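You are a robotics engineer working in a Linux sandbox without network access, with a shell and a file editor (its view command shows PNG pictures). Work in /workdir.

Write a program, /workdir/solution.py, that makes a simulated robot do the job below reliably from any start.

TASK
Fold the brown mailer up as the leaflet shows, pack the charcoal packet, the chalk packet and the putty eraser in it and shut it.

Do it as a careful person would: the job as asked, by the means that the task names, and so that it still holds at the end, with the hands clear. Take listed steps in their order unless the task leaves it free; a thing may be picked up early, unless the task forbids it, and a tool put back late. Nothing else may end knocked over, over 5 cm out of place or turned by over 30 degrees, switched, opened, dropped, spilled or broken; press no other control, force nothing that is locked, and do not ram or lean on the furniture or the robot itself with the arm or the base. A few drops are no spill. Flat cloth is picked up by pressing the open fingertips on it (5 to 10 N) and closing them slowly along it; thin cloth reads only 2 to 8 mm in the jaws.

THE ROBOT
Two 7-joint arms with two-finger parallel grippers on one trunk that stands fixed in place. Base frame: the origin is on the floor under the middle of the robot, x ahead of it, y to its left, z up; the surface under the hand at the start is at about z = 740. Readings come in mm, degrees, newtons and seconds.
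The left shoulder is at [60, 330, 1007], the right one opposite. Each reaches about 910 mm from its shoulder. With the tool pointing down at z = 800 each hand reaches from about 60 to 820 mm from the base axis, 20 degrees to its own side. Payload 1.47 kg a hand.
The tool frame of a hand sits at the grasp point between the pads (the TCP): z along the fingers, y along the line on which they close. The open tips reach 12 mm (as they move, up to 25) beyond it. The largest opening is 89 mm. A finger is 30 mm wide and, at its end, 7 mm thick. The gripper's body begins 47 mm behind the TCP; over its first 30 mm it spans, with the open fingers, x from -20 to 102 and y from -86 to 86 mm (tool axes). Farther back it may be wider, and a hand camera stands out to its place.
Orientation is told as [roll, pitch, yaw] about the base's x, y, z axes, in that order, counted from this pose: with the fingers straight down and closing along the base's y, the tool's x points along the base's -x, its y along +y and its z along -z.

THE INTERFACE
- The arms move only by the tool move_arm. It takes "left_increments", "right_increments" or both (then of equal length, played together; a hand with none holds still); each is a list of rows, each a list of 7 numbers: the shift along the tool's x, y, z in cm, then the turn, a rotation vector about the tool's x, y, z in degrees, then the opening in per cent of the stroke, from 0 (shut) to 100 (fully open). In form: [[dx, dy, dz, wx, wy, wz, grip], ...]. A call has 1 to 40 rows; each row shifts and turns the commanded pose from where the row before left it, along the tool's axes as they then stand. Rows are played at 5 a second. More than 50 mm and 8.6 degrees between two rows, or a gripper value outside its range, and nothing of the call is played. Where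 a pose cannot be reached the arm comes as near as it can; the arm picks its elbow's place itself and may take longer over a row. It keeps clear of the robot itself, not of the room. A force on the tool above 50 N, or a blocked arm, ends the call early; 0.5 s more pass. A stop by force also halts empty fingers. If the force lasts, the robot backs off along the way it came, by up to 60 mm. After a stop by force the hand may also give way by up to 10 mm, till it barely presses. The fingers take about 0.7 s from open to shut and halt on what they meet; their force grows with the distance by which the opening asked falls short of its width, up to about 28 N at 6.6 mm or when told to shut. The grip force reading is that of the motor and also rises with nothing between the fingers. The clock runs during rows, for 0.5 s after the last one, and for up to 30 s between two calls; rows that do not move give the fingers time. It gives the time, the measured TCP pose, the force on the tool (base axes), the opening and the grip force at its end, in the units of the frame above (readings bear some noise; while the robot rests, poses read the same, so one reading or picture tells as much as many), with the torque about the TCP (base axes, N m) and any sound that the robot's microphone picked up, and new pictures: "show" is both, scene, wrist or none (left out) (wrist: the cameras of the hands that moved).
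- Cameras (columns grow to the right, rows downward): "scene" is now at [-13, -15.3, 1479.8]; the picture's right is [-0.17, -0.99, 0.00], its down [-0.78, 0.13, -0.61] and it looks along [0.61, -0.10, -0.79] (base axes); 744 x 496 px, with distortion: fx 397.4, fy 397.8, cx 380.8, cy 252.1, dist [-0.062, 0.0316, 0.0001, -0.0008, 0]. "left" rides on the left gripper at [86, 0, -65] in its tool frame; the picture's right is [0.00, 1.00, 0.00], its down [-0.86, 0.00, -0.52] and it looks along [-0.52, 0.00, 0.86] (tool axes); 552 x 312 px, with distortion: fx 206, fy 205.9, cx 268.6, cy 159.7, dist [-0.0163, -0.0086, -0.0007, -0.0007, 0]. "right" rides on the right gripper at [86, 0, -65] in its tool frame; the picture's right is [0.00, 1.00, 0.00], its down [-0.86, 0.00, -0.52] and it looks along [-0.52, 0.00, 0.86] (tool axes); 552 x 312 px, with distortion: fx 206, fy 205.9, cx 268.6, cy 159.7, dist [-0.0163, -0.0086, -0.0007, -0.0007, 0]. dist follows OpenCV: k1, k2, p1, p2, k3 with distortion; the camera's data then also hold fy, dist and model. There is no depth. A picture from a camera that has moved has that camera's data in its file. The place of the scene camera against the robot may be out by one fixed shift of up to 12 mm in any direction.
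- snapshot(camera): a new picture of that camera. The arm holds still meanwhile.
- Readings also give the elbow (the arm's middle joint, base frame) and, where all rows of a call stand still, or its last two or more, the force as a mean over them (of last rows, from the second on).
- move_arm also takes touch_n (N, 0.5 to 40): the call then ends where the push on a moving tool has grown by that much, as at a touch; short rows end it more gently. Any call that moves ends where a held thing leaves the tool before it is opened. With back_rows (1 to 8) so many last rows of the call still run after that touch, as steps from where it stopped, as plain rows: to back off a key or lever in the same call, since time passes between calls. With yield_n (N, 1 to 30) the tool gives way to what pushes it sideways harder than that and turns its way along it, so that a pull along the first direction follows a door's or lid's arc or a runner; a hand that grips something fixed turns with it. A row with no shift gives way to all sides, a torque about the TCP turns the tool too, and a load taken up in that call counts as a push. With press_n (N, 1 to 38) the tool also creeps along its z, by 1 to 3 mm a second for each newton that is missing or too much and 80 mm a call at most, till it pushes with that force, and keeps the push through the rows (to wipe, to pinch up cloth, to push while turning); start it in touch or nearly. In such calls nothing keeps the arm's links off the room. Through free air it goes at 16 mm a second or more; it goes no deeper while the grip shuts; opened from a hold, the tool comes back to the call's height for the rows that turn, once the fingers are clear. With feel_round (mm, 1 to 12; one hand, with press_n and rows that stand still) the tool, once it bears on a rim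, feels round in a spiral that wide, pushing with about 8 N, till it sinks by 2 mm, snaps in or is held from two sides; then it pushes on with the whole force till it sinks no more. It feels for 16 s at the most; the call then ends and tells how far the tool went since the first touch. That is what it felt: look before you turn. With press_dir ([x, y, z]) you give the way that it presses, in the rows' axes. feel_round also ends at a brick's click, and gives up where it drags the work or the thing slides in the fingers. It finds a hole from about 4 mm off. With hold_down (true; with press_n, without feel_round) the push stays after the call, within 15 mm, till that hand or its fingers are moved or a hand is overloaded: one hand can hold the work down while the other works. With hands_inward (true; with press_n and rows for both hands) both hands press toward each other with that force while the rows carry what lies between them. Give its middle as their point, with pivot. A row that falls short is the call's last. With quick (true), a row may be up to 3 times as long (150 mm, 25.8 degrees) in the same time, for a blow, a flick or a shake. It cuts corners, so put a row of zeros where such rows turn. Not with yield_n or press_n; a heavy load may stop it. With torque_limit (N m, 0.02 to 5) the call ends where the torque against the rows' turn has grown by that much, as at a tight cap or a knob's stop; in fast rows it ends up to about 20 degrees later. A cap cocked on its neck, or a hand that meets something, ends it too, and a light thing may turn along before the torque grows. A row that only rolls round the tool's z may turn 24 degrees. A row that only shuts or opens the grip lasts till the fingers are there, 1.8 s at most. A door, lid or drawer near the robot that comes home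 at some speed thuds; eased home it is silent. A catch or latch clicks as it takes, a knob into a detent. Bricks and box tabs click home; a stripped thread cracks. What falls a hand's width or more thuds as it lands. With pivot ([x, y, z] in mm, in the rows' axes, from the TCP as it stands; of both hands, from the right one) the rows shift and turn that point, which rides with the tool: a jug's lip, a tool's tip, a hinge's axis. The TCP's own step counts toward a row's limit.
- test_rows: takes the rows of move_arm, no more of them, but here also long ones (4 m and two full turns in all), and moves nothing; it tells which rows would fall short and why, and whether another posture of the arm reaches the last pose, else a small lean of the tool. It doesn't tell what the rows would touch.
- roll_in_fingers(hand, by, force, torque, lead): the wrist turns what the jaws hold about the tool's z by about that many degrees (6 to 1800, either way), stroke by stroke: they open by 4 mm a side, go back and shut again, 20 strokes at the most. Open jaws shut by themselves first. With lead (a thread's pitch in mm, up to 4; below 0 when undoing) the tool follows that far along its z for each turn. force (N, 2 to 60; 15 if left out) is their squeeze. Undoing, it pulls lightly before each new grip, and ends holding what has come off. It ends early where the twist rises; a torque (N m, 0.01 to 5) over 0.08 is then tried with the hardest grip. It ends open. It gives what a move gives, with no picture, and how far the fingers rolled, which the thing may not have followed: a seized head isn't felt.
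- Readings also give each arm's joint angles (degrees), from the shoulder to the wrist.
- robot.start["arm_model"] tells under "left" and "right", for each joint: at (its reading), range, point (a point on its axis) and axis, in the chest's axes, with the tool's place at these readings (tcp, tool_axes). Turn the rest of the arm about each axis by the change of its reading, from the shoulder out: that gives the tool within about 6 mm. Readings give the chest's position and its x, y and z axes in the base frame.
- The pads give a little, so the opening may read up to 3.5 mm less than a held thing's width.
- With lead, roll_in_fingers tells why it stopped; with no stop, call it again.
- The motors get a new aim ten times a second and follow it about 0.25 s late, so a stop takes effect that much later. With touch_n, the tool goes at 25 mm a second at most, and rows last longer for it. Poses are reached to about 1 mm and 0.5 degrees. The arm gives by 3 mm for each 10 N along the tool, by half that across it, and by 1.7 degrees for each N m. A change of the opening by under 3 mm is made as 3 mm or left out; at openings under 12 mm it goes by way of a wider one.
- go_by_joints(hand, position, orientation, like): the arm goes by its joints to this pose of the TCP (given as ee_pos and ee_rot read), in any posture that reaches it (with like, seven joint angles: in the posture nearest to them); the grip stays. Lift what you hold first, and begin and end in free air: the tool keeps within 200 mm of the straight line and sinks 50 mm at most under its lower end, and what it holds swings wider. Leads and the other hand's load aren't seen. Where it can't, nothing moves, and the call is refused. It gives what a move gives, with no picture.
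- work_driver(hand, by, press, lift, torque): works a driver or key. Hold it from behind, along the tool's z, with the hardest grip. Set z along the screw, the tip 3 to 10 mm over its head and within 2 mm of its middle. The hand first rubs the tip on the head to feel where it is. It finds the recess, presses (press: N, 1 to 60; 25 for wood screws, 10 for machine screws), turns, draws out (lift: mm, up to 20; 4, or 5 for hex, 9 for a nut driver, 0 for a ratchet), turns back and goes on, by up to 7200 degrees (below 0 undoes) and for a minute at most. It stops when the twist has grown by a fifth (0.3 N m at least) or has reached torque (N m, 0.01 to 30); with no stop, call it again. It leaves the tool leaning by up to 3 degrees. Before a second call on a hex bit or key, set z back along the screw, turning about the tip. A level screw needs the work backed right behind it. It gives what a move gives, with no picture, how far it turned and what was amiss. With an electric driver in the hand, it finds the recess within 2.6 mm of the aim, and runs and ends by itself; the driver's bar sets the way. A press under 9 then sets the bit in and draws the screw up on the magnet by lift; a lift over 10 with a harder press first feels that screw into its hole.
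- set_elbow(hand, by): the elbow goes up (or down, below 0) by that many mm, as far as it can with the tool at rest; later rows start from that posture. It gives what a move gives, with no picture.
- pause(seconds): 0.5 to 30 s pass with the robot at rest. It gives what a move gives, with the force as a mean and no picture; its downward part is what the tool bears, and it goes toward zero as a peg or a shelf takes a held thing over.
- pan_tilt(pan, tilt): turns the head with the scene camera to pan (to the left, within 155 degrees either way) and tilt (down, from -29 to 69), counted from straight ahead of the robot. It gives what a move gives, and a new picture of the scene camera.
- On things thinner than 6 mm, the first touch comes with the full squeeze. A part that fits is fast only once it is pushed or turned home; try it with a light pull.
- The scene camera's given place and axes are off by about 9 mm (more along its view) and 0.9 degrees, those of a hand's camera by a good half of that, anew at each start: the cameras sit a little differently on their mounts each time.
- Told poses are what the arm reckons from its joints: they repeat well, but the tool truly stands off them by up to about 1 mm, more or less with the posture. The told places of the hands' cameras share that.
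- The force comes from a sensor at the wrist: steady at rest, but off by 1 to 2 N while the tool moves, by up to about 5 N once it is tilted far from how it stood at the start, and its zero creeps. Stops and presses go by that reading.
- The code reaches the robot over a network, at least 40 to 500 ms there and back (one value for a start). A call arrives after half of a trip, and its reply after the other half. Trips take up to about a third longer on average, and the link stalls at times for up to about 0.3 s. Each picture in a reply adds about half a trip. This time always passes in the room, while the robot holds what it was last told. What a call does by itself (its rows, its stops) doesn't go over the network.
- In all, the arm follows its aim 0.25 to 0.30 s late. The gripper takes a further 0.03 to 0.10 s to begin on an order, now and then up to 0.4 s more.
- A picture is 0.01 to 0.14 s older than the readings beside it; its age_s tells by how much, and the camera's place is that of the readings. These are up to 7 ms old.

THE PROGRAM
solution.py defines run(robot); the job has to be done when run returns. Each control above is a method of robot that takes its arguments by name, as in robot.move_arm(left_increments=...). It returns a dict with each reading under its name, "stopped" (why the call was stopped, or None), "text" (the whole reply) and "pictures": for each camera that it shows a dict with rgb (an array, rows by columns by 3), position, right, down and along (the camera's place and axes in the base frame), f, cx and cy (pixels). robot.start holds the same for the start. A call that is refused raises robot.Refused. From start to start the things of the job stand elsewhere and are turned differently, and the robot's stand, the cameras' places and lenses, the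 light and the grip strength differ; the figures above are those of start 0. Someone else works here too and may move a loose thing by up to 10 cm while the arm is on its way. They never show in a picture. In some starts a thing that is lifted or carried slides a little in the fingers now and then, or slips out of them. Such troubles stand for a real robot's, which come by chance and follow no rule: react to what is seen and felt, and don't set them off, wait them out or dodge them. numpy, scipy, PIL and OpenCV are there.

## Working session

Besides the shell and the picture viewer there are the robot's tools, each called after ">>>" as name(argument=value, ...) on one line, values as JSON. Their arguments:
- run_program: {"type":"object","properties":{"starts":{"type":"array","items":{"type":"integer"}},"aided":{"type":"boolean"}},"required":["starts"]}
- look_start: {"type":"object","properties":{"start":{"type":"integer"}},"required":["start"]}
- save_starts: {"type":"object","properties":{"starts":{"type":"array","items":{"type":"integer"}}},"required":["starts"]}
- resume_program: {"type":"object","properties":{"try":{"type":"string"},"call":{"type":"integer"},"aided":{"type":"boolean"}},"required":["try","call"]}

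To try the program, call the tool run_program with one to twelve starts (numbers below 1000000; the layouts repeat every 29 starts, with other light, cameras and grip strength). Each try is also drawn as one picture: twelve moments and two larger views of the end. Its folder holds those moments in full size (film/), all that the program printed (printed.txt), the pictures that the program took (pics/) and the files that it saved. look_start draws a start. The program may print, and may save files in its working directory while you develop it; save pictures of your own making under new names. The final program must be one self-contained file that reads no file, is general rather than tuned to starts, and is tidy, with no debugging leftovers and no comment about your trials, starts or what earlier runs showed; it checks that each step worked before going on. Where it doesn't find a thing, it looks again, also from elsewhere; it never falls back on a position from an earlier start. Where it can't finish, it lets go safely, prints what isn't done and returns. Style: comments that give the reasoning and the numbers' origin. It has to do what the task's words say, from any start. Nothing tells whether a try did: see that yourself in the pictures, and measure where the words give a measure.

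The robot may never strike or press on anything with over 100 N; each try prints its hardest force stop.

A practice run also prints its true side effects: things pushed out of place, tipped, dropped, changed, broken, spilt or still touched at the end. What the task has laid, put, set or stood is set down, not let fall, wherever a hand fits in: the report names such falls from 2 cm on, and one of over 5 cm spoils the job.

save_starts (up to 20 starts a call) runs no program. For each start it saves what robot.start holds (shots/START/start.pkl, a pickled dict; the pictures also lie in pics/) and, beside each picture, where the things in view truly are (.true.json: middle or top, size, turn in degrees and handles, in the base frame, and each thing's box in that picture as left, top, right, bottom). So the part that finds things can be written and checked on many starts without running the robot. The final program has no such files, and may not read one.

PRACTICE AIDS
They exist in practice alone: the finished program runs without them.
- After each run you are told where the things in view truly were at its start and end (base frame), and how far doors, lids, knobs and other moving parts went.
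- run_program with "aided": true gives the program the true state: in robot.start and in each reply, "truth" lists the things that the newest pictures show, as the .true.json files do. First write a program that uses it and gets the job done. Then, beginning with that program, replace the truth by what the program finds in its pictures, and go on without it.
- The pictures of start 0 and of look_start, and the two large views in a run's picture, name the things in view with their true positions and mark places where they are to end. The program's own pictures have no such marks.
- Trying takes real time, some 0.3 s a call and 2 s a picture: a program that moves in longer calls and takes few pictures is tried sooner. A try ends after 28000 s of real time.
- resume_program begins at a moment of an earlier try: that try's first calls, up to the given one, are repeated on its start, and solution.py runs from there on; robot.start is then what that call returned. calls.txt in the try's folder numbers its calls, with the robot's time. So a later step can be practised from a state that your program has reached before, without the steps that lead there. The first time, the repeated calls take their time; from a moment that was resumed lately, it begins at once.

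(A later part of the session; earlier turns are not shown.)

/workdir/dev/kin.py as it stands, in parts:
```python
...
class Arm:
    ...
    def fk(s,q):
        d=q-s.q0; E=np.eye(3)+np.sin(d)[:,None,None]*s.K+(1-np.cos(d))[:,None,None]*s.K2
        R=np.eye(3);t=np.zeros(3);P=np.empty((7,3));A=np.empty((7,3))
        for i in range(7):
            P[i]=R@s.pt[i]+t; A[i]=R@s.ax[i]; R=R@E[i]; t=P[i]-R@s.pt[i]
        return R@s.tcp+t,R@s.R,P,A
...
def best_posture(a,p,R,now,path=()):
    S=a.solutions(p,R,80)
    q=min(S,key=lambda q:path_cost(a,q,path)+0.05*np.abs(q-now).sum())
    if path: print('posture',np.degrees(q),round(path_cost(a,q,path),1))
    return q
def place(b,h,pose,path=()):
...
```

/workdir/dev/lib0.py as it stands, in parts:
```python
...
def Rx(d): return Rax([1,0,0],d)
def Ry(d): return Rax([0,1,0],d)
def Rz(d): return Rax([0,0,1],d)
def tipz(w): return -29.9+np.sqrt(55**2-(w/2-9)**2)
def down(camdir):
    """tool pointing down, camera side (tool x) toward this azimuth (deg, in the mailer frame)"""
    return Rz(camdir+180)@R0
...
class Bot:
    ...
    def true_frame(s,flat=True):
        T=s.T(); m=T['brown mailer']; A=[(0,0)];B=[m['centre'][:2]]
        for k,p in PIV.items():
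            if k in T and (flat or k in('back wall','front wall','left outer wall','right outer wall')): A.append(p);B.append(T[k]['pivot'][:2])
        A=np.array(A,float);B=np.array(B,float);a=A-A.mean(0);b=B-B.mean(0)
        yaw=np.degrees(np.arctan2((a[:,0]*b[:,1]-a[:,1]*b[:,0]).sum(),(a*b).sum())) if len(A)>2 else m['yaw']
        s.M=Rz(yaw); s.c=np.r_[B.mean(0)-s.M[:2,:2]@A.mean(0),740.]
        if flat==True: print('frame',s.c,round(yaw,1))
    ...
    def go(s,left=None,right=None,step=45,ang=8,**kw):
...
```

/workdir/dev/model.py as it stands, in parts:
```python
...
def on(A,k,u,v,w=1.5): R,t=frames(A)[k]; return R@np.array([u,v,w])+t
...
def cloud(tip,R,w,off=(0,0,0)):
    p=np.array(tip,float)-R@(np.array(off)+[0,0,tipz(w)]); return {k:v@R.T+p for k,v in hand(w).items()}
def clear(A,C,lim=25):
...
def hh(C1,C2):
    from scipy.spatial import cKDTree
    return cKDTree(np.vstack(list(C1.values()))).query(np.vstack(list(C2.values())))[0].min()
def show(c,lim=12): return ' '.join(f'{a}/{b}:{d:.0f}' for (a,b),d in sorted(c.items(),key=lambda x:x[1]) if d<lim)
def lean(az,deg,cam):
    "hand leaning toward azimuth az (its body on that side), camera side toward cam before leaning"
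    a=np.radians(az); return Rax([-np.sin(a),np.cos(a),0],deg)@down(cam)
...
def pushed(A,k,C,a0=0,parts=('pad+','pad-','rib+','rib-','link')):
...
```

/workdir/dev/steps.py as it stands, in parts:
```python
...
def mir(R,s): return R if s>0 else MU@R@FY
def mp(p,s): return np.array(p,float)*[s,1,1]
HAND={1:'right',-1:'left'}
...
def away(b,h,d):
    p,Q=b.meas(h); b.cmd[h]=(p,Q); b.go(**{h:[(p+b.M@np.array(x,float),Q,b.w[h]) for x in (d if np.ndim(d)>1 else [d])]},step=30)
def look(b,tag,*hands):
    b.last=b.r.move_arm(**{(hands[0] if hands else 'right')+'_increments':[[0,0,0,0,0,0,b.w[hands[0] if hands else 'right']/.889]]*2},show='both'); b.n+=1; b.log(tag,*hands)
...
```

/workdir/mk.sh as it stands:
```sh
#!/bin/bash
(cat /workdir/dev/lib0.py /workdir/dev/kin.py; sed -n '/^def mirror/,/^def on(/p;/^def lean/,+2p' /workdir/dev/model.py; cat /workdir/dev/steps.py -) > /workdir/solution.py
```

```bash
cd /workdir && cat dev/model.py && cat dev/geo.py && ls runs | tail -5 && ls shots
```

```text
import numpy as np,cv2
exec(open('/workdir/dev/lib0.py').read().split('PIV=')[0])
def mirror(p): return [(-u,v) for u,v in p][::-1]
def rect(u0,u1,v0,v1): return [(u0,v0),(u1,v0),(u1,v1),(u0,v1)]
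EAR=[(89.9,54.8),(138,54.8),(138,107),(114,122.6),(89.9,122.6)]
WING=[(82,128.8),(103,132.7),(118,141),(133,154),(147,171),(147,196),(82,217)]
PAN={'base':(None,None,None,rect(-93.2,93.2,-51.5,51.5)),
 'F':('base',(0,-51.5),(-1,0,0),rect(-89.9,89.9,-124.3,-51.5)),'B':('base',(0,51.5),(1,0,0),rect(-89.9,89.9,51.5,124.5)),
 'Lid':('B',(0,124.5),(1,0,0),rect(-82,82,124.5,224)),'Tuck':('Lid',(0,224),(1,0,0),[(-78,224),(78,224),(78,276),(64,291),(-64,291),(-78,276)])}
for n,s in(('R',1),('L',-1)):
    m=(lambda p:p) if s>0 else mirror; ax=(0,-s,0)
    PAN[n+'Be']=('B',(s*89.9,0),ax,m(EAR)); PAN[n+'Fe']=('F',(s*89.9,0),ax,m([(u,-v) for u,v in EAR][::-1])); PAN[n+'W']=('Lid',(s*82,0),ax,m(WING))
    PAN[n+'O']=('base',(s*93.2,0),ax,m(rect(93.2,166.3,-53.2,53.2))); PAN[n+'T']=(n+'O',(s*166.3,0),ax,m(rect(166.3,173,-49.7,49.7)))
    PAN[n+'I']=(n+'T',(s*173,0),ax,m([(173,-49.7),(244.7,-46),(244.7,46),(173,49.7)]))
def frames(A):
    fr={}
    for k,(par,h,ax,poly) in PAN.items():
        if par is None: fr[k]=(np.eye(3),np.zeros(3)); continue
        R,t=fr[par]; Q=Rax(ax,A.get(k,0)); h=np.array([*h,1.5]); fr[k]=(R@Q,t+R@(h-Q@h))
    return fr
def on(A,k,u,v,w=1.5): R,t=frames(A)[k]; return R@np.array([u,v,w])+t
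def hexa(c,step=3.):
    c=np.array(c,float).reshape(2,2,2,3); n=[int(np.ceil(np.linalg.norm(np.diff(c,axis=i),axis=-1).max()/step))+1 for i in range(3)]
    g=np.stack(np.meshgrid(*[np.linspace(0,1,k) for k in n],indexing='ij'),-1).reshape(-1,3); g=g[((g==0)|(g==1)).any(1)]
    W=[np.stack([1-g[:,i],g[:,i]],1) for i in range(3)]
    return np.einsum('ni,nj,nk,ijkl->nl',*W,c)
def box(x0,x1,y0,y1,z0,z1,step=3.): return hexa([(x,y,z) for x in(x0,x1) for y in(y0,y1) for z in(z0,z1)],step)
def bar(p,q,r,x,step=4.):
    p=np.array(p,float);q=np.array(q,float);d=(q-p)/np.linalg.norm(q-p);n=np.array([-d[1],d[0]])*r
    return hexa([(xx,*(e+s*n)) for xx in(-x,x) for e in(p-d*r*.5,q+d*r*.5) for s in(-1,1)],step)
_H={}
def hand(w):
    w=round(w)
    if w in _H: return _H[w]
    g=w/2; tz=tipz(w); a=np.arcsin((g-9)/55); F={}
    piv=np.array([35+55*np.sin(a),-90.9+55*np.cos(a)]); b=a+np.radians(26); el=np.array([35+47*np.sin(b),-90.9+47*np.cos(b)+0]); el=np.array([np.interp(w,[0,35,60,89],[44,58,67,76]),np.interp(w,[0,35,60,89],[-39,-45,-52,-62])])
    pad=np.vstack([box(-15,15,g,g+6,tz-39,tz-4,2.5),box(-12,12,g,g+5,tz-4,tz,2)]); rib=box(-8,8,g+6,g+12,tz-39,tz-10)
    link=np.vstack([bar((g+9,tz-43),piv,6,8),bar(piv,el,5.5,7),bar(el,(35,-85),5.5,7),bar((g+8,tz-43),(20,-76),6,13)])
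    fl=np.array([1,-1,1])
    F['pad+'],F['pad-'],F['rib+'],F['rib-']=pad,pad*fl,rib,rib*fl; F['link']=np.vstack([link,link*fl])
    F['body']=np.vstack([hexa([(s*x,t*y,z) for s in(-1,1) for t in(-1,1) for x,y,z in((23,48,-45),(36,44,-150))],6),box(-55,-33,-16,16,-115,-78,5)])
    th=np.linspace(0,2*np.pi,40); F['wrist']=np.array([(45*np.cos(t),45*np.sin(t),z) for t in th for z in np.arange(-150,-270,-10)])
    Q=Ry(-31); F['cam']=np.vstack([box(-13,13,-13,13,-13,13,4)@Q.T+[88,0,-78],hexa([(x+dx,y,z+dz) for x,z in((36,-112),(80,-85)) for y in(-6,6) for dx,dz in((-2,4),(2,-4))],5)])
    _H[w]=F; return F
def pdist(P,poly):
    poly=np.array(poly,float); E=np.roll(poly,-1,0)-poly; D=P[:,None,:2]-poly
    t=np.clip((D*E).sum(-1)/(E*E).sum(-1),0,1); d=np.linalg.norm(D-t[...,None]*E,axis=-1).min(1)
    ins=((E[:,0]*D[...,1]-E[:,1]*D[...,0])>=0).all(1); h=np.abs(P[:,2]-1.5)-1.5
    return np.where(ins,np.maximum(h,-d),np.hypot(d,np.maximum(h,0)))
def cloud(tip,R,w,off=(0,0,0)):
    p=np.array(tip,float)-R@(np.array(off)+[0,0,tipz(w)]); return {k:v@R.T+p for k,v in hand(w).items()}
def clear(A,C,lim=25):
    fr=frames(A); out={}
    for part,P in C.items():
        if P[:,2].min()<lim: out[part,'table']=P[:,2].min()
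        for k,(R,t) in fr.items():
            L=(P-t)@R; q=np.array(PAN[k][3]); m=(np.abs(L[:,2]-1.5)<lim)&(L[:,:2]>q.min(0)-lim).all(1)&(L[:,:2]<q.max(0)+lim).all(1)
            if m.any():
                d=pdist(L[m],PAN[k][3]).min()
                if d<lim: out[part,k]=d
    return out
def hh(C1,C2):
    from scipy.spatial import cKDTree
    return cKDTree(np.vstack(list(C1.values()))).query(np.vstack(list(C2.values())))[0].min()
def show(c,lim=12): return ' '.join(f'{a}/{b}:{d:.0f}' for (a,b),d in sorted(c.items(),key=lambda x:x[1]) if d<lim)
def lean(az,deg,cam):
    "hand leaning toward azimuth az (its body on that side), camera side toward cam before leaning"
    a=np.radians(az); return Rax([-np.sin(a),np.cos(a),0],deg)@down(cam)
def draw(A,Cs,views=((0,0),(90,0),(0,90)),s=1.1,size=(400,330),c=(0,20,110)):
    ims=[]
    for az,el in views:
        V=Rx(el)@Rz(-az); im=np.full((size[1],size[0],3),255,np.uint8); f=lambda P:((((np.array(P)-c)@V.T)[:,[0,2]]*[s,-s])+np.array(size)/2).astype(np.int32)
        for C,col in zip(Cs,((255,150,150),(150,200,150))):
            for x,y in f(np.vstack(list(C.values()))):
                if 0<=x<size[0] and 0<=y<size[1]: im[y,x]=col if 0 else np.array(col)*.7
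        for k,(R,t) in frames(A).items(): cv2.polylines(im,[f(np.c_[PAN[k][3],np.full(len(PAN[k][3]),1.5)]@R.T+t)],True,(0,90,200),1,cv2.LINE_AA)
        ims.append(im)
    return np.hstack(ims)
def pushed(A,k,C,a0=0,parts=('pad+','pad-','rib+','rib-','link')):
    "smallest angle from a0 up at which panel k is free of the fingers, having been swept by them"
    P=np.vstack([C[p] for p in parts]); last=None
    for a in np.arange(a0,181,2):
        R,t=frames({**A,k:a})[k]; L=(P-t)@R; m=np.abs(L[:,2]-1.5)<2.5
        hit=m.any() and pdist(L[m],PAN[k][3]).min()<.5
        if hit: last=a
        elif last is not None: return a
    return None
import numpy as np,cv2,json
def loadpic(base):
    c=json.load(open(base+'.json')); c['rgb']=cv2.imread(base+'.png')[:,:,::-1].copy(); return c
def project(c,P):
    P=np.asarray(P,float)-c['position']; z=P@np.array(c['along']); x=P@np.array(c['right'])/z; y=P@np.array(c['down'])/z
    k1,k2,p1,p2,k3=c['dist']; r2=x*x+y*y; d=1+k1*r2+k2*r2**2+k3*r2**3
    xd=x*d+2*p1*x*y+p2*(r2+2*x*x); yd=y*d+p1*(r2+2*y*y)+2*p2*x*y
    return np.stack([c['f']*xd+c['cx'],c['fy']*yd+c['cy']],-1)
def ortho(c,origin,yaw,u0,u1,v0,v1,s):
    a=np.radians(yaw);U,V=np.meshgrid(np.arange(u0,u1,1/s),np.arange(v1,v0,-1/s))
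    P=np.array(origin)+np.stack([U*np.cos(a)-V*np.sin(a),U*np.sin(a)+V*np.cos(a),0*U],-1)
    q=project(c,P).astype(np.float32)
    return cv2.remap(c['rgb'],q[...,0],q[...,1],cv2.INTER_CUBIC)
053_start27
054_start27
055_start27
056_start27
057_start27
0
1
10
11
12
13
14
15
16
17
18
19
2
20
21
22
23
24
25
26
27
28
3
4
5
6
7
8
9
```

View /workdir/runs/057_start27/film.png

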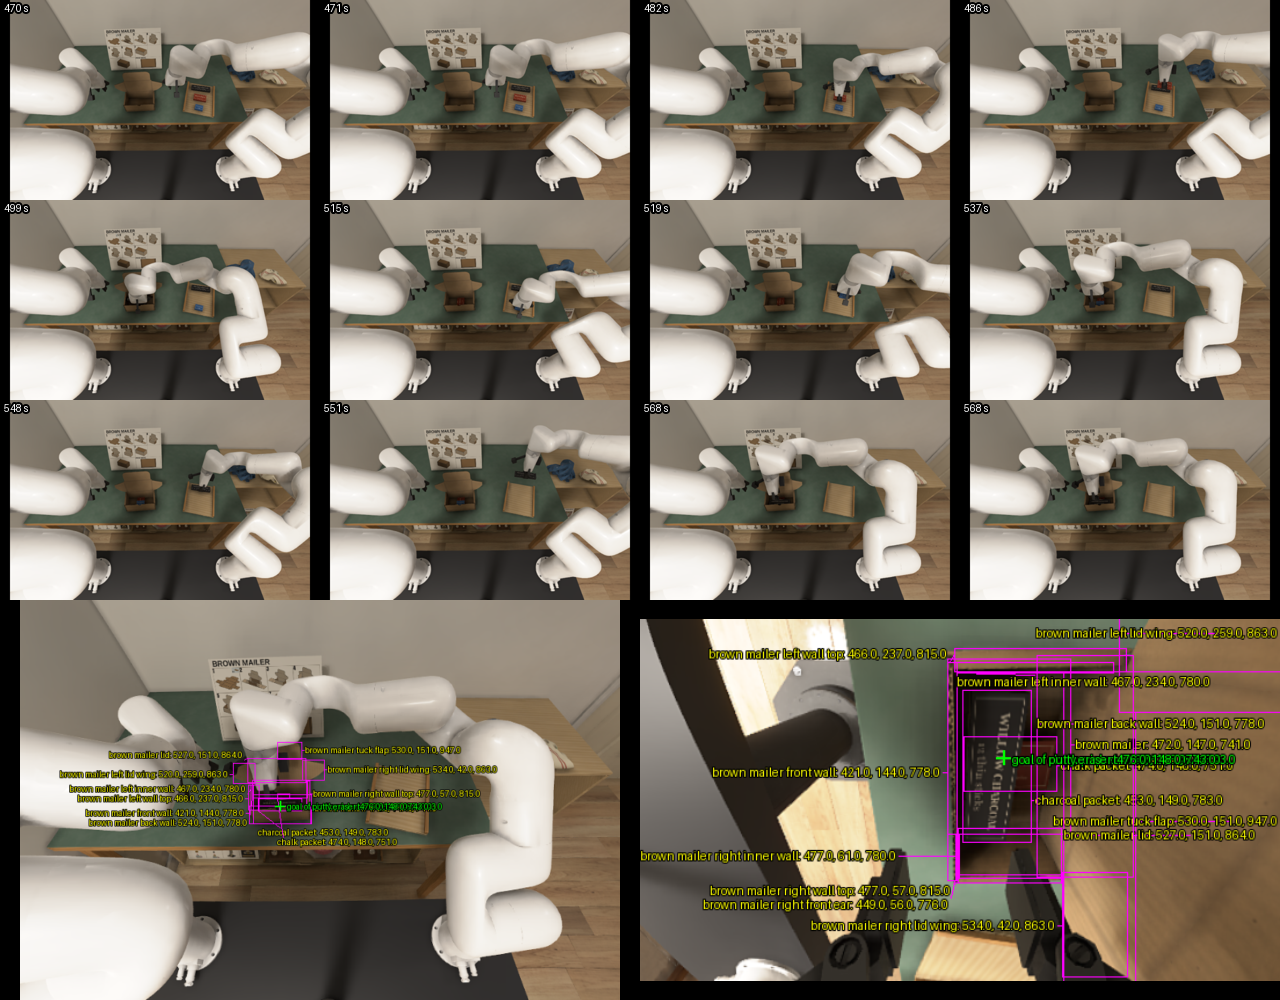

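```bash
cd /workdir && cat runs/057_start27/printed.txt | tail -50; ls runs/057_start27/pics | tail -12; tail -5 runs/057_start27/calls.txt
```

```text
[1] start r:[480.  -61.7 901. ] F[-0.4  0.   0.3] l:[463.7 349.4 904.6] F[0.  0.2 0.5] LO=90 RO=90 LBe=90 LFe=90 RFe=90 LT=80.3 RT=83.1 LI=99.1 RI=96.3 [468. 149. 741.]
chalk packet -106.46281667591683
posture [-59.   34.1  84.2 118.3 -45.1  74.  -30.2] 0.1
[7] grip 49.9 19.0 r:[404.2  21.5  16.1] F[-0.3  0.  -0.5] B=89 F=89 LO=90 Lid=0 Tuck=0 LFe=90 LT=80.3 LI=99.1 [0. 0. 1.]
[9] up r:[404.1  21.1 146.5] F[-0.3  0.1 -0.5] B=89 F=89 LO=90 Lid=0 Tuck=0 LFe=90 LT=80.3 LI=99.1 [0. 0. 1.]
[12] set r:[0.3 2.7 7.4] F[-0.1 -0.2  0. ] B=89 F=89 LO=90 RO=90 RBe=90 LFe=90 RFe=90 LT=80.3 RT=83.1 LI=99.1 RI=96.3 [0. 0. 1.]
[15] out r:[ -0.3 -44.6 150. ] F[-0.1 -0.2  0.4] B=89 F=89 Lid=0 Tuck=0 LFe=90 LT=80.3 RT=83.1 LI=99.1 RI=96.3 [0. 0. 1.]
   charcoal packet [428.9 104.7  17. ] -101.0 0
   chalk packet [ 0.1  3.  11. ] 2.0 0
   putty eraser [380.9 -56.4  17. ] -107.0 0
putty eraser -19.46281667591684
posture [-85.6  55.9 112.2 145.8 -65.6  71.3 -97.7] 0.2
[21] grip 51.5 5.5 r:[380.  -56.4  16.9] F[-0.1  0.   0. ] B=89 F=89 LO=90 RO=90 Lid=0 Tuck=0 LFe=90 LT=80.3 LI=99.1 [0. 0. 1.]
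[23] up r:[380.6 -56.4 147.4] F[-0.  -0.1 -0.2] B=89 F=89 LO=90 Lid=0 Tuck=0 LFe=90 LT=80.3 LI=99.1 [0. 0. 1.]
[26] set r:[ -0.8 -12.8  23.9] F[-0.  -0.2  0.2] B=89 F=89 LO=90 RO=90 Lid=0 RBe=90 LFe=90 RFe=90 LT=80.3 RT=83.1 LI=99.1 RI=96.3 [0. 0. 1.]
[29] out r:[ -0.5 -45.2 150.9] F[-0.1  0.   0.2] B=89 F=89 Lid=0 Tuck=0 LFe=90 LT=80.3 RT=83.1 LI=99.1 RI=96.3 [0. 0. 1.]
   charcoal packet [428.9 104.7  17. ] -101.0 0
   chalk packet [ 0.1  3.  11. ] 2.0 0
   putty eraser [ -1.6 -13.9  27. ] -88.0 0
charcoal packet -13.462816675916827
posture [-56.   46.   78.4 105.3 -48.1  71.2 -41.7] 0.0
[35] grip 41.6 5.3 r:[429.4 103.7  13.4] F[-0.2 -0.1  0.2] B=89 F=89 LO=90 Lid=0 Tuck=0 LFe=90 LT=80.3 RT=83.1 LI=99.0 [3.1 2.9 1. ]
[37] up r:[428.9 104.3 144. ] F[-0.3 -0.1 -0.2] B=89 F=89 LO=90 Lid=0 Tuck=0 LFe=90 LT=80.3 RT=83.1 LI=99.0 [3.1 2.9 1. ]
OFF right 14.9 1.0
   > stopped in row 2 (right hand): the force on the tool changed
[40] set r:[  0.4 -13.3  62.8] F[-0.1 -0.2 -0.3] B=89 F=91 LO=90 RO=90 Lid=-2 RBe=90 LFe=90 LT=80.3 RT=83.1 LI=99.0 RI=96.3 [1.2 5.  1. ]
[43] out r:[  0.7 -46.  149.6] F[-0.2  0.   0. ] B=89 F=90 Lid=-2 Tuck=0 LFe=90 RFe=90 LT=80.4 RT=83.1 LI=99.0 RI=96.3 RW=-1 [2.2 3.9 1. ]
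   charcoal packet [ -0.6 -15.   43. ] -89.0 0
   chalk packet [ 1.3  6.  11. ] 3.0 0
285_right.json
285_right.png
285_scene.json
285_scene.png
288_right.json
288_right.png
288_scene.json
288_scene.png
291_right.json
291_right.png
291_scene.json
291_scene.png
237 561.1 s move_arm
238 562.2 s move_arm
239 563.8 s move_arm
240 566.5 s move_arm
241 567.6 s move_arm
```

```bash
cd /workdir && python3 -c "
import cv2,json
a=cv2.imread('runs/057_start27/pics/291_scene.png');b=cv2.imread('runs/057_start27/pics/291_right.png')
import numpy as np
A=cv2.resize(a[20:300,200:560],None,fx=2.2,fy=2.2,interpolation=cv2.INTER_CUBIC)
cv2.imwrite('/tmp/a.png',A)
print(json.dumps(json.load(open('shots/27/pics/000_scene.true.json'))['things'])[:5000])
"; ls /tmp/*.png | head -50
```

```text
[{"name": "brown mailer", "centre": [489.0, 147.0, 741.0], "size": [186.0, 103.0, 3.0], "yaw": -90.0, "tilt": 0, "foot_top_z": [740.0, 743.0], "box": [289, 237, 361, 269]}, {"name": "charcoal packet", "centre": [591.0, -275.0, 757.0], "size": [135.0, 42.0, 16.0], "yaw": -101.0, "tilt": 0, "foot_top_z": [749.0, 765.0], "box": [449, 210, 497, 230]}, {"name": "brown mailer inside", "top": [493.0, 147.0, 743.0], "size": [142.0, 76.0], "yaw": -90.0}, {"name": "chalk packet", "centre": [507.0, -254.0, 757.0], "size": [85.0, 50.0, 16.0], "yaw": -104.0, "tilt": 0, "foot_top_z": [749.0, 765.0], "box": [454, 231, 487, 255]}, {"name": "putty eraser", "centre": [428.0, -234.0, 757.0], "size": [52.0, 38.0, 16.0], "yaw": -107.0, "tilt": 0, "foot_top_z": [749.0, 765.0], "box": [457, 258, 480, 277]}, {"name": "brown mailer back wall", "centre": [577.0, 147.0, 741.0], "moves": "turns", "axis": [0.0, -1.0, 0.0], "pivot": [540.0, 147.0, 741.0], "now": -0.0, "shut_open": [90.0, 0.0], "box": [296, 217, 361, 238]}, {"name":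 "brown mailer left back ear", "centre": [575.0, 260.0, 741.0], "handles": [[572.0, 277.0, 741.0]], "moves": "turns", "axis": [1.0, 0.0, 0.0], "pivot": [578.0, 237.0, 741.0], "now": 0.0, "shut_open": [90.0, 0.0], "box": [280, 218, 299, 238]}, {"name": "brown mailer left outer wall", "centre": [489.0, 277.0, 741.0], "moves": "turns", "axis": [1.0, 0.0, 0.0], "pivot": [489.0, 241.0, 741.0], "now": -0.0, "shut_open": [90.0, 0.0], "box": [263, 237, 295, 270]}, {"name": "brown mailer lid", "centre": [663.0, 147.0, 741.0], "moves": "turns", "axis": [0.0, -1.0, 0.0], "pivot": [613.0, 147.0, 741.0], "now": -0.0, "shut_open": [90.0, 0.0], "box": [303, 194, 359, 218]}, {"name": "brown mailer left lid wing", "centre": [662.0, 256.0, 741.0], "handles": [[671.0, 285.0, 741.0]], "moves": "turns", "axis": [1.0, 0.0, 0.0], "pivot": [662.0, 229.0, 741.0], "now": 0.0, "shut_open": [90.0, 0.0], "box": [283, 196, 306, 218]}, {"name": "brown mailer left wall top", "centre": [489.0, 317.0, 741.0], "moves": "turns", "axis": [1.0, 0.0, 0.0], "pivot": [489.0, 314.0, 741.0], "now": 0.0, "shut_open": [90.0, 0.0], "box": [260, 239, 269, 268]}, {"name": "brown mailer front wall", "centre": [401.0, 147.0, 741.0], "moves": "turns", "axis": [0.0, 1.0, 0.0], "pivot": [437.0, 147.0, 741.0], "now": -0.0, "shut_open": [90.0, 0.0], "box": [287, 268, 359, 293]}, {"name": "brown mailer right back ear", "centre": [575.0, 35.0, 741.0], "handles": [[571.0, 18.0, 741.0]], "moves": "turns", "axis": [-1.0, 0.0, 0.0], "pivot": [577.0, 57.0, 741.0], "now": 0.0, "shut_open": [90.0, 0.0], "box": [359, 218, 376, 237]}, {"name": "brown mailer left front ear", "centre": [402.0, 260.0, 741.0], "handles": [[406.0, 277.0, 741.0]], "moves": "turns", "axis": [1.0, 0.0, 0.0], "pivot": [400.0, 237.0, 741.0], "now": -0.0, "shut_open":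 [90.0, 0.0], "box": [270, 270, 291, 292]}, {"name": "brown mailer right outer wall", "centre": [488.0, 17.0, 741.0], "moves": "turns", "axis": [-1.0, 0.0, 0.0], "pivot": [489.0, 54.0, 741.0], "now": -0.0, "shut_open": [90.0, 0.0], "box": [360, 237, 388, 269]}, {"name": "brown mailer left inner wall", "centre": [489.0, 356.0, 741.0], "handles": [[489.0, 385.0, 741.0]], "moves": "turns", "axis": [1.0, 0.0, 0.0], "pivot": [489.0, 320.0, 741.0], "now": 0.0, "shut_open": [90.0, 0.0], "box": [235, 239, 268, 268]}]
/tmp/a.png
/tmp/b.png
/tmp/m0.png
/tmp/m1.png
/tmp/m2.png
/tmp/m3.png
```

View /workdir/start0/pics/000_scene.png

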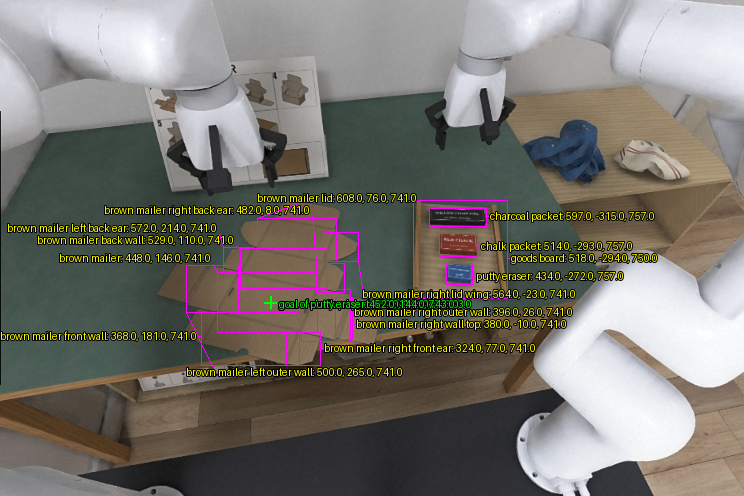

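View /tmp/a.png

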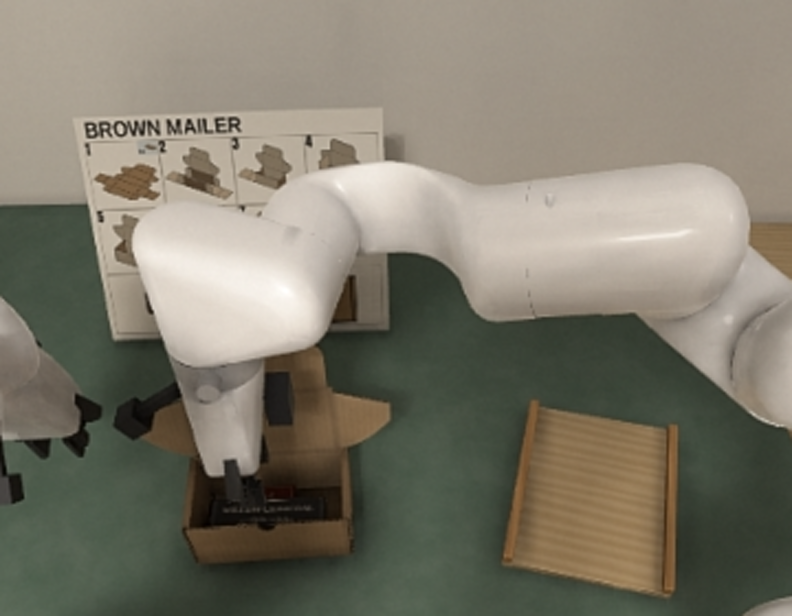

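```bash
cd /workdir
cat > /tmp/t.py <<'E'
exec(open('/workdir/dev/model.py').read()); exec(open('/workdir/dev/kin.py').read())
exec(open('/workdir/dev/steps.py').read().split('def hold')[0])
st=pickle.load(open('/workdir/shots/27/start.pkl','rb')); arms={h:Arm(st,h) for h in('left','right')}
A0=dict(F=90,B=90,LO=90,RO=90,LT=82,RT=82,LI=98,RI=98,LFe=90,RFe=90,LBe=90,RBe=90)
c0=np.array([472,147,740.]);M=Rz(-90)
def P(tip,R,w=0,off=(0,0,0)): Q=M@R; return (c0+M@np.array(tip,float)-Q@(np.array(off)+[0,0,tipz(w)]),Q,w)
for cam in(0,180):
  Rh=Ry(35)@down(cam); H=cloud((40,-51.5,50),Rh,3); print('holder',cam,show(clear({**A0,'Tuck':90},H)),'|',show(clear({**A0,'Tuck':70,'RW':90},H)))
  a=arms['right']; p=P((40,-51.5,50),Rh); q=best_posture(a,p[0],p[1],a.q0,[p])
  for psi in(90,80):
   for flip in(0,180):
    path=[]
    for th in(0,45,90,115,130,140):
        R=Rx(th)@Ry(90-psi)@np.array([[0,0,1],[0,-1,0],[1,0,0.]])@Rz(flip); tip=on({**A0,'Tuck':th},'Tuck',-55,224+42); C=cloud(tip,R,3); path.append(P(tip,R))
        if cam==0: print('  ',psi,flip,th,show({k:v for k,v in clear({**A0,'Tuck':th},C).items() if not(k[1]=='Tuck' and k[0][:3] in('pad','rib','lin'))}),'hh',round(hh(C,H)))
    if cam==0:
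        a=arms['left']; q=best_posture(a,path[0][0],path[0][1],a.q0,path[1:]); print(a.fk(q)[2][3:])
E
python3 /tmp/t.py
```

```text
holder 0 pad+/F:-0 pad-/F:0 link/F:2 rib+/F:6 rib-/F:6 link/RI:9 link/RT:10 pad-/RI:10 body/Tuck:11 pad+/RI:11 pad-/RT:12 | body/RW:-1 link/RW:-1 pad+/F:-0 pad-/F:0 link/F:2 rib+/F:6 rib-/F:6 link/RI:9 link/RT:10 pad-/RI:10 pad+/RI:11 pad-/RT:12
posture [-10.8  36.5  54.8 130.2  -1.8   6.  124.4] 1.3
   90 0 0  hh 141
   90 0 45  hh 125
   90 0 90  hh 114
   90 0 115 body/LW:-1 link/LW:9 hh 115
   90 0 130 link/LW:-1 body/LW:-1 hh 118
   90 0 140 link/LW:-1 body/LW:-1 rib+/Lid:10 rib+/LW:10 pad+/Lid:10 pad+/LW:10 hh 118
posture [ -45.    65.6   43.    87.6 -132.5  -76.1   48.1] 26.9
[[ 285.1  504.7 1093.1]
 [ 580.   473.1  905.2]
 [ 580.   473.1  905.2]
 [ 523.4  376.2  956. ]]
   90 180 0 cam/LW:0 hh 141
   90 180 45 cam/LW:11 hh 125
   90 180 90  hh 114
   90 180 115 body/LW:-1 link/LW:9 hh 115
   90 180 130 link/LW:-1 body/LW:-1 hh 118
   90 180 140 link/LW:-1 body/LW:-1 rib-/Lid:10 rib-/LW:10 pad-/Lid:10 pad-/LW:10 hh 118
posture [ 115.   -39.  -126.7  119.1   56.6   78.2   43.8] 0.3
[[ 186.4  501.6 1214.7]
 [ 470.9  473.1 1010.9]
 [ 470.9  473.1 1010.9]
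 [ 523.5  376.1  956. ]]
   80 0 0  hh 142
   80 0 45  hh 123
   80 0 90  hh 112
   80 0 115 body/LW:7 hh 113
   80 0 130 body/LW:-1 link/LW:1 hh 116
   80 0 140 link/LW:-1 body/LW:-1 pad+/Lid:11 rib+/Lid:11 hh 116
posture [ -44.2   58.1   41.5   88.4 -135.5  -73.3   52.7] 25.4
[[ 277.5  493.  1128.3]
 [ 583.9  477.   957.7]
 [ 583.9  477.   957.7]
 [ 523.4  373.5  986.2]]
   80 180 0 cam/LW:8 hh 142
   80 180 45  hh 123
   80 180 90  hh 112
   80 180 115 body/LW:7 hh 113
   80 180 130 body/LW:-1 link/LW:1 hh 116
   80 180 140 link/LW:-1 body/LW:-1 pad-/Lid:11 rib-/Lid:11 hh 116
posture [ 113.2  -31.7 -123.6  120.4   54.1   74.3   48. ] 0.6
[[ 170.8  476.9 1240.9]
 [ 466.9  460.1 1053. ]
 [ 466.9  460.1 1053. ]
 [ 523.5  373.5  986.1]]
holder 180 pad-/F:-0 pad+/F:-0 link/F:2 rib-/F:6 rib+/F:6 link/RI:9 link/RT:10 pad+/RI:10 body/Tuck:11 pad-/RI:11 pad+/RT:12 | body/RW:-1 link/RW:-1 pad-/F:-0 pad+/F:-0 link/F:2 rib-/F:6 rib+/F:6 link/RI:9 link/RT:10 pad+/RI:10 pad-/RI:11 pad+/RT:12
posture [-19.4  46.5  59.7 127.2 -43.3  10.7 -23.9] 0.6
```

```bash
cd /workdir && cat >> dev/steps.py <<'E'
BOX=dict(F=90,B=90,LO=90,RO=90,LT=82,RT=82,LI=98,RI=98,LFe=90,RFe=90,LBe=90,RBe=90)
def front_pinch(b,s,u=40,ln=35,w=50,cam=180):
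    h=HAND[s]; R=mir(Ry(ln)@down(cam),s); z=R[:,2]; t=np.array([s*u,-51.5,w]); P=lambda d,o:b.P(t-z*d+[0,-max(0,d-50)*.4,0],R,o)
    place(b,h,P(130,16),[P(0,0)])
    b.go(**{h:[P(50,16),P(0,16)]},step=15); b.go(**{h:[P(0,0)]*3}); look(b,f'front pinch {b.last[h+"_grip_width"]}',h)
    return lambda:b.go(**{h:[P(0,16),P(0,16),P(50,16),P(130,16)]},step=15)
def tuck(b,s,end=132,wait=20):
    h=HAND[s]
    def P(th,o,out=0,lid=2):
        R=mir(Rx(th+lid)@Ry(-12)@np.array([[0,0,-1],[0,1,0],[1,0,0.]])@Rz(180),s)
        return b.P(mp(on({**BOX,'Tuck':th,'Lid':lid},'Tuck',56,224+42),s)-out*R[:,2],R,o)
    place(b,h,P(0,24,80,0),[P(t,0) for t in(0,45,90,130)])
    b.go(**{h:[P(0,24,0,0)]},step=15); b.go(**{h:[P(0,0,0,0)]*3}); look(b,f'tuck pinch {b.last[h+"_grip_width"]}',h)
    for a0,a1 in((0,60),(60,100),(100,end)):
        b.go(**{h:[P(t,0) for t in np.linspace(a0,a1,9)[1:]]},step=8); look(b,f'{a1}',h,HAND[-s])
    b.last=b.r.pause(seconds=wait); b.n+=1
    b.go(**{h:[P(t,0) for t in np.linspace(end,80,9)[1:]]},step=8)
    b.go(**{h:[P(80,24)]*3+[P(80,24,70)]},step=15); look(b,'rest',h)
def WP(b,s,a,r=40,n=0,lid=0):
    R=mir(lean(np.interp(a,[0,160],[15,-55]),78,np.interp(a,[0,160],[15,-55])+180),s)
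    return b.P(mp(on({**BOX,'RW':a,'Lid':lid},'RW',82+r,181,-n),s),R,0,(0,-s*np.interp(a,[90,150],[5,0]),0))
def wing(b,s,end=160,wait=10):
    h=HAND[s]; P=lambda a,**k:WP(b,s,a,lid=np.interp(a,[0,20,90,160],[0,6,0,-7]),**k)
    place(b,h,P(0,r=130,n=25),[P(a) for a in(0,80,160)])
    b.go(**{h:[P(0,r=40,n=20)]},step=20)
    for a0,a1 in((0,50),(50,110),(110,end)):
        b.go(**{h:[P(a) for a in np.linspace(a0,a1,7)]},step=8); look(b,f'{a1}',h,HAND[-s])
    b.last=b.r.pause(seconds=wait); b.n+=1
    b.go(**{h:[P(a) for a in np.linspace(end,80,7)]+[P(80,n=70)]},step=12); look(b,'rest',h)
E
cat > /tmp/t.py <<'E'
exec(open('/workdir/dev/model.py').read()); exec(open('/workdir/dev/kin.py').read()); exec(open('/workdir/dev/steps.py').read())
class B:
    def P(s,tip,R,w=0,off=(0,0,0)): return cloud(tip,R,w,off)
b=B()
print(np.array([[0,0,-1],[0,1,0],[1,0,0.]])[:,2], (Ry(-12)@np.array([[0,0,-1],[0,1,0],[1,0,0.]])@Rz(180)).T)
for a in(0,30,60,90,120,140,160):
    C=WP(b,1,a); print(a,pushed({**BOX,'Tuck':72},'RW',C,a-20 if a>20 else 0),show(clear({**BOX,'Tuck':72,'RW':a},C)),hh(C,cloud((-40,-51.5,50),mir(Ry(35)@down(180),-1),3)))
for u,ln,w in((40,35,50),(10,25,45),(0,20,40),(0,0,40),(-10,30,50),(20,15,45)):
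    H=cloud((-u,-51.5,w),mir(Ry(ln)@down(180),-1),3); print(u,ln,show({k:v for k,v in clear({**BOX,'Tuck':72,'LW':92},H).items() if k[1]!='F'},20),hh(H,WP(b,1,160)))
E
python3 /tmp/t.py
```

```text
[-1.  0.  0.] [[ 0.2  0.  -1. ]
 [ 0.  -1.  -0. ]
 [-1.   0.  -0.2]]
0 6 rib-/RW:-1 pad-/RW:-1 pad+/RW:4 link/RW:10 163.35723258901925
30 34 rib-/RW:-1 pad-/RW:-1 pad+/RW:3 149.27072551664995
60 64 pad-/RW:-1 pad+/RW:1 rib-/RW:1 130.46379461692396
90 96 pad-/RW:-1 pad+/RW:-0 rib-/RW:5 rib+/RW:12 111.09892010577805
120 126 pad+/RW:-1 pad-/RW:-1 rib-/RW:7 rib+/RW:9 93.13319400402263
140 146 pad-/RW:-1 pad+/RW:-1 rib+/RW:7 rib-/RW:8 73.48505457801869
160 168 pad-/RW:-1 pad+/RW:-1 rib+/RW:5 pad+/Lid:9 rib-/RW:9 pad-/Lid:12 54.84707388898856
40 35 body/LW:-1 link/LW:-1 link/LI:9 link/LT:10 pad-/LI:10 pad+/LI:11 pad-/LT:12 pad+/LT:12 link/LFe:14 pad-/LFe:14 pad+/LFe:14 link/LO:15 rib-/LI:16 pad+/LO:17 pad-/LO:17 rib-/LT:18 body/LT:19 rib+/LI:19 body/Tuck:19 body/LO:20 54.84707388898856
10 25 body/LW:-1 body/Tuck:-1 link/LW:14 wrist/Tuck:14 3.101290914693473
0 20 body/Tuck:-1 wrist/Tuck:6 body/LW:6 0.6619525151157015
0 0 body/Tuck:0 wrist/Tuck:18 0.3652871217754362
-10 30 body/LW:-1 body/Tuck:-1 wrist/Tuck:10 1.7366048811957402
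20 15 body/Tuck:-1 body/LW:1 wrist/Tuck:18 0.8075932446078654
```

```bash
cd /workdir && cat >> dev/steps.py <<'E'
def wall_pinch(b,s,v=-22,ln=20,w=54):
    h=HAND[s]; R=mir(Rx(ln)@down(-90),s); z=R[:,2]; t=np.array([s*90,v,w]); P=lambda d,o:b.P(t-z*d,R,o)
    place(b,h,P(140,24),[P(0,0)])
    b.go(**{h:[P(50,24),P(0,24)]},step=15); b.go(**{h:[P(0,0)]*3}); look(b,f'wall pinch {b.last[h+"_grip_width"]}',h)
    return lambda:b.go(**{h:[P(0,22),P(0,22),P(50,22),b.P(t-z*100+[s*40,-30,0],R,22),b.P(t-z*100+[s*150,-30,0],R,22)]},step=15)
E
cat > /tmp/t.py <<'E'
exec(open('/workdir/dev/model.py').read()); exec(open('/workdir/dev/kin.py').read()); exec(open('/workdir/dev/steps.py').read())
class B:
    def P(s,tip,R,w=0,off=(0,0,0)): return cloud(tip,R,w,off)
b=B()
for v,ln,w in((-22,20,54),(-18,22,52),(-20,25,56),(-14,25,50)):
  for o in(9,24):
    H=cloud((-90,v,w),mir(Rx(ln)@down(-90),-1),o); print(v,ln,o,show({k:v for k,v in clear({**BOX,'Tuck':72,'LW':92},H).items() if k[1] not in('LO','LI','LT','LFe','LBe')},20),hh(H,WP(b,1,160)))
E
python3 /tmp/t.py
```

```text
-22 20 9 pad-/F:4 pad+/F:6 body/Tuck:8 body/LW:11 rib-/F:11 link/F:12 rib+/F:16 link/LW:18 78.40310700302358
-22 20 24 pad-/F:4 body/Tuck:8 body/LW:11 rib-/F:11 pad+/F:13 link/F:13 link/LW:18 71.67805091243545
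-18 22 9 pad-/F:6 pad+/F:8 body/Tuck:9 body/LW:9 link/F:11 rib-/F:13 rib+/F:17 link/LW:17 79.13102072025454
-18 22 24 pad-/F:6 body/Tuck:9 body/LW:9 link/F:11 rib-/F:13 pad+/F:14 link/LW:17 72.33340359650016
-20 25 9 pad-/F:4 pad+/F:6 rib-/F:12 link/F:12 body/Tuck:14 body/LW:15 rib+/F:16 78.32037563822851
-20 25 24 pad-/F:4 rib-/F:12 link/F:13 pad+/F:13 body/Tuck:14 body/LW:15 71.68037890094885
-14 25 9 pad-/F:7 pad+/F:9 body/LW:9 link/F:10 body/Tuck:12 rib-/F:14 link/LW:17 rib+/F:18 80.01877704023464
-14 25 24 pad-/F:7 body/LW:9 link/F:10 body/Tuck:12 pad+/F:14 rib-/F:14 link/LW:18 73.20836772120744
```

```bash
cd /workdir && sed -i 's/def wall_pinch(b,s,v=-22,ln=20,w=54)/def wall_pinch(b,s,v=-16,ln=25,w=52)/' dev/steps.py && ./mk.sh <<'E'
def run(robot):
    b=Bot(robot); look(b,'start'); b.true_frame(False); print(b.c); b.w=dict(left=30,right=48)
    away(b,'right',[(60,-20,30)])
    rel=wall_pinch(b,1); b.true_frame(False); print(b.c)
    tuck(b,-1)
    wing(b,-1)
    rel(); look(b,'end')
E
```

```text
(no output)
```

>>> resume_program(try="057", call=241, aided=true)

```text
refused: try: one of 046_start27, 047_start27, 048_start27, 049_start27, 050_start27, 051_start27, 052_start27, 053_start27, 054_start27, 055_start27, 056_start27, 057_start27
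```

>>> resume_program(try="057_start27", call=241, aided=true)

```text
start 27: the program ran to its end; ended at 663 s after 36 calls; force stops 0; side effects: charcoal packet was let fall 4 cm into its place; picture: runs/058_start27/film.png
truly, at the start (base frame, mm): brown mailer middle [489.0, 147.0, 741.0], turned -90.0 degrees; charcoal packet middle [591.0, -275.0, 757.0], turned -101.0 degrees; brown mailer inside top [493.0, 147.0, 743.0], turned -90.0 degrees; chalk packet middle [507.0, -254.0, 757.0], turned -104.0 degrees; putty eraser middle [428.0, -234.0, 757.0], turned -107.0 degrees; brown mailer back wall middle [577.0, 147.0, 741.0], turned to -0.0 degrees (shut 90.0, open 0.0); brown mailer left back ear middle [575.0, 260.0, 741.0], turned to 0.0 degrees (shut 90.0, open 0.0); brown mailer left outer wall middle [489.0, 277.0, 741.0], turned to -0.0 degrees (shut 90.0, open 0.0); brown mailer lid middle [663.0, 147.0, 741.0], turned to -0.0 degrees (shut 90.0, open 0.0); brown mailer left lid wing middle [662.0, 256.0, 741.0], turned to 0.0 degrees (shut 90.0, open 0.0); brown mailer left wall top middle [489.0, 317.0, 741.0], turned to 0.0 degrees (shut 90.0, open 0.0); brown mailer front wall middle [401.0, 147.0, 741.0], turned to -0.0 degrees (shut 90.0, open 0.0); brown mailer right back ear middle [575.0, 35.0, 741.0], turned to 0.0 degrees (shut 90.0, open 0.0); brown mailer left front ear middle [402.0, 260.0, 741.0], turned to -0.0 degrees (shut 90.0, open 0.0); brown mailer right outer wall middle [488.0, 17.0, 741.0], turned to -0.0 degrees (shut 90.0, open 0.0); brown mailer left inner wall middle [489.0, 356.0, 741.0], turned to 0.0 degrees (shut 90.0, open 0.0)
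truly, at the end (base frame, mm): brown mailer middle [474.0, 148.0, 741.0], turned -86.0 degrees; charcoal packet middle [456.0, 152.0, 767.0], turned -88.0 degrees; brown mailer inside top [478.0, 148.0, 743.0], turned -86.0 degrees; chalk packet middle [508.0, -253.0, 757.0], turned -102.0 degrees; brown mailer left lid wing middle [497.0, 229.0, 864.0], turned to 95.8 degrees (shut 90.0, open 0.0); brown mailer left wall top middle [469.0, 238.0, 815.0], turned to 80.4 degrees (shut 90.0, open 0.0); brown mailer left outer wall middle [468.0, 241.0, 778.0], turned to 89.7 degrees (shut 90.0, open 0.0); brown mailer left inner wall middle [469.0, 234.0, 780.0], turned to 99.0 degrees (shut 90.0, open 0.0); brown mailer lid middle [529.0, 151.0, 864.0], turned to -1.3 degrees (shut 90.0, open 0.0); brown mailer tuck flap middle [498.0, 149.0, 922.0], turned to 78.5 degrees (shut 90.0, open 0.0); brown mailer right wall top middle [480.0, 58.0, 815.0], turned to 83.7 degrees (shut 90.0, open 0.0); brown mailer right lid wing middle [536.0, 43.0, 863.0], turned to -0.7 degrees (shut 90.0, open 0.0); brown mailer right front ear middle [452.0, 56.0, 776.0], turned to 89.5 degrees (shut 90.0, open 0.0); brown mailer back wall middle [526.0, 151.0, 778.0], turned to 89.2 degrees (shut 90.0, open 0.0); brown mailer right outer wall middle [480.0, 55.0, 778.0], turned to 89.6 degrees (shut 90.0, open 0.0); brown mailer front wall middle [423.0, 145.0, 778.0], turned to 90.3 degrees (shut 90.0, open 0.0)
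truly, parts that move: brown mailer back wall turns from 90 (shut) to 0 (open) degrees: -0 at the start, -0 to 91 on the way, 89.2 at the end; brown mailer left back ear turns from 90 (shut) to 0 (open) degrees: 0 at the start, 0 to 89.5 on the way, 89.5 at the end; brown mailer left outer wall turns from 90 (shut) to 0 (open) degrees: -0 at the start, -0 to 89.7 on the way, 89.7 at the end; brown mailer lid turns from 90 (shut) to 0 (open) degrees: -0 at the start, -4.6 to 4.3 on the way, -1.3 at the end; brown mailer left lid wing turns from 90 (shut) to 0 (open) degrees: 0 at the start, -6 to 161.2 on the way, 95.8 at the end; brown mailer left wall top turns from 90 (shut) to 0 (open) degrees: 0 at the start, 0 to 80.4 on the way, 80.4 at the end; brown mailer front wall turns from 90 (shut) to 0 (open) degrees: -0 at the start, -0 to 91 on the way, 90.3 at the end; brown mailer right back ear turns from 90 (shut) to 0 (open) degrees: 0 at the start, 0 to 89.5 on the way, 89.5 at the end
[1] start B=89 F=90 Lid=-2 Tuck=0 LFe=90 RFe=90 LT=80.3 RT=83.1 LI=99.0 RI=96.3 RW=-1 [475. 148. 741.]
[474.7 147.7 740. ]
posture [-25.5  50.6 100.1 122.5 -76.8  79.1 -82.4] 0.2
[7] wall pinch 9.7 r:[ 90.2 -16.4  51.2] F[ 0.3 -0.5  0.5] B=89 F=90 RO=90 Lid=-2 Tuck=0 RBe=90 RFe=90 LT=80.3 RT=83.6 RI=96.8 RW=-1 [-0.3  0.4  2. ]
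[474.8 148.  740. ]
posture [ 102.2  -29.9 -122.6  117.9   48.9   80.5   50.9] 0.6
[12] tuck pinch 2.8 l:[-56.   51.2 215.5] F[-1.3 -0.2  0.6] B=90 F=90 RO=90 Lid=1 Tuck=-1 RFe=90 LT=80.3 RT=83.6 LI=99.0 RI=96.8 RW=-1 [0.  0.2 2. ]
[14] 60 l:[-55.7  10.9 193.8] F[-0.5 -1.2  0.9] r:[ 90.8 -16.   51.2] F[0.7 0.6 0.4] B=90 F=90 LO=90 RO=90 Lid=4 Tuck=58 RFe=90 LT=80.3 RT=83.5 LI=99.0 RW=-1 [0.1 1.2 2. ]
[16] 100 l:[-55.6   7.1 165.3] F[-0.2 -1.3  3.1] r:[ 90.9 -16.   51.2] F[0.3 0.7 0.5] B=90 F=90 LO=90 RO=90 Lid=4 Tuck=99 RFe=90 LT=80.3 RT=83.5 LI=99.0 RW=-1 [0.1 1.2 2. ]
[18] 132 l:[-55.8  17.6 144.9] F[-0.8 -1.6  3.7] r:[ 90.6 -15.8  51.2] F[-0.3  1.4  3.2] F=90 RO=90 Lid=4 Tuck=130 RFe=90 LT=80.3 RT=83.5 LI=99.0 RI=96.8 LW=-5 RW=-1 [0.1 1.2 2. ]
[22] rest l:[-124.6   -7.2  181.9] F[ 0.1 -0.2  0.1] B=90 F=90 RO=90 Lid=2 Tuck=79 RFe=90 LT=80.4 RT=83.6 RI=96.7 LW=-1 RW=-1 [-0.  -0.8  2. ]
posture [ 133.   -52.7 -156.4   82.2   38.3  102.2 -135.7] 10.2
[27] 50 l:[-109.2   24.1  128.7] F[-1.2  1.4 -0.1] r:[ 90.4 -16.5  50.8] F[ 1.4 -2.6  2.7] B=91 F=90 LO=90 RO=90 RFe=90 LT=80.4 RT=83.7 LI=99.0 RI=96.7 LW=46 RW=-1 [-0.1 -1.8  2. ]
[29] 110 l:[-71.6  19.2 132.1] F[-1.5 -0.1  0.1] r:[ 90.5 -16.3  50.8] F[ 1.7 -0.8  2.7] F=90 LO=90 RO=90 Lid=1 Tuck=79 RFe=90 LT=80.4 RT=83.9 LI=99.0 RI=96.5 LW=116 RW=-1 [-0.  -0.8  3. ]
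[31] 160 l:[-45.2  43.7 132.1] F[-0.5 -1.2 -0.4] r:[ 90.8 -15.9  50.9] F[0.5 0.4 2.8] F=90 RO=90 Lid=-5 Tuck=78 RFe=90 LT=80.4 RT=83.7 LI=99.0 RI=96.7 LW=161 RW=-1 [0.  0.2 2. ]
[34] rest l:[-160.7   28.   130.1] F[-0.2 -0.4  0.5] B=89 F=90 LO=90 RO=90 Lid=-1 RFe=90 LT=80.4 RT=83.7 LI=99.0 RI=96.7 LW=96 RW=-1 [-0.  -0.8  2. ]
[36] end B=89 F=90 LO=90 RO=90 Lid=-1 Tuck=78 RFe=90 LT=80.4 RT=83.7 LI=99.0 LW=96 RW=-1 [-0.  -0.8  1. ]
```

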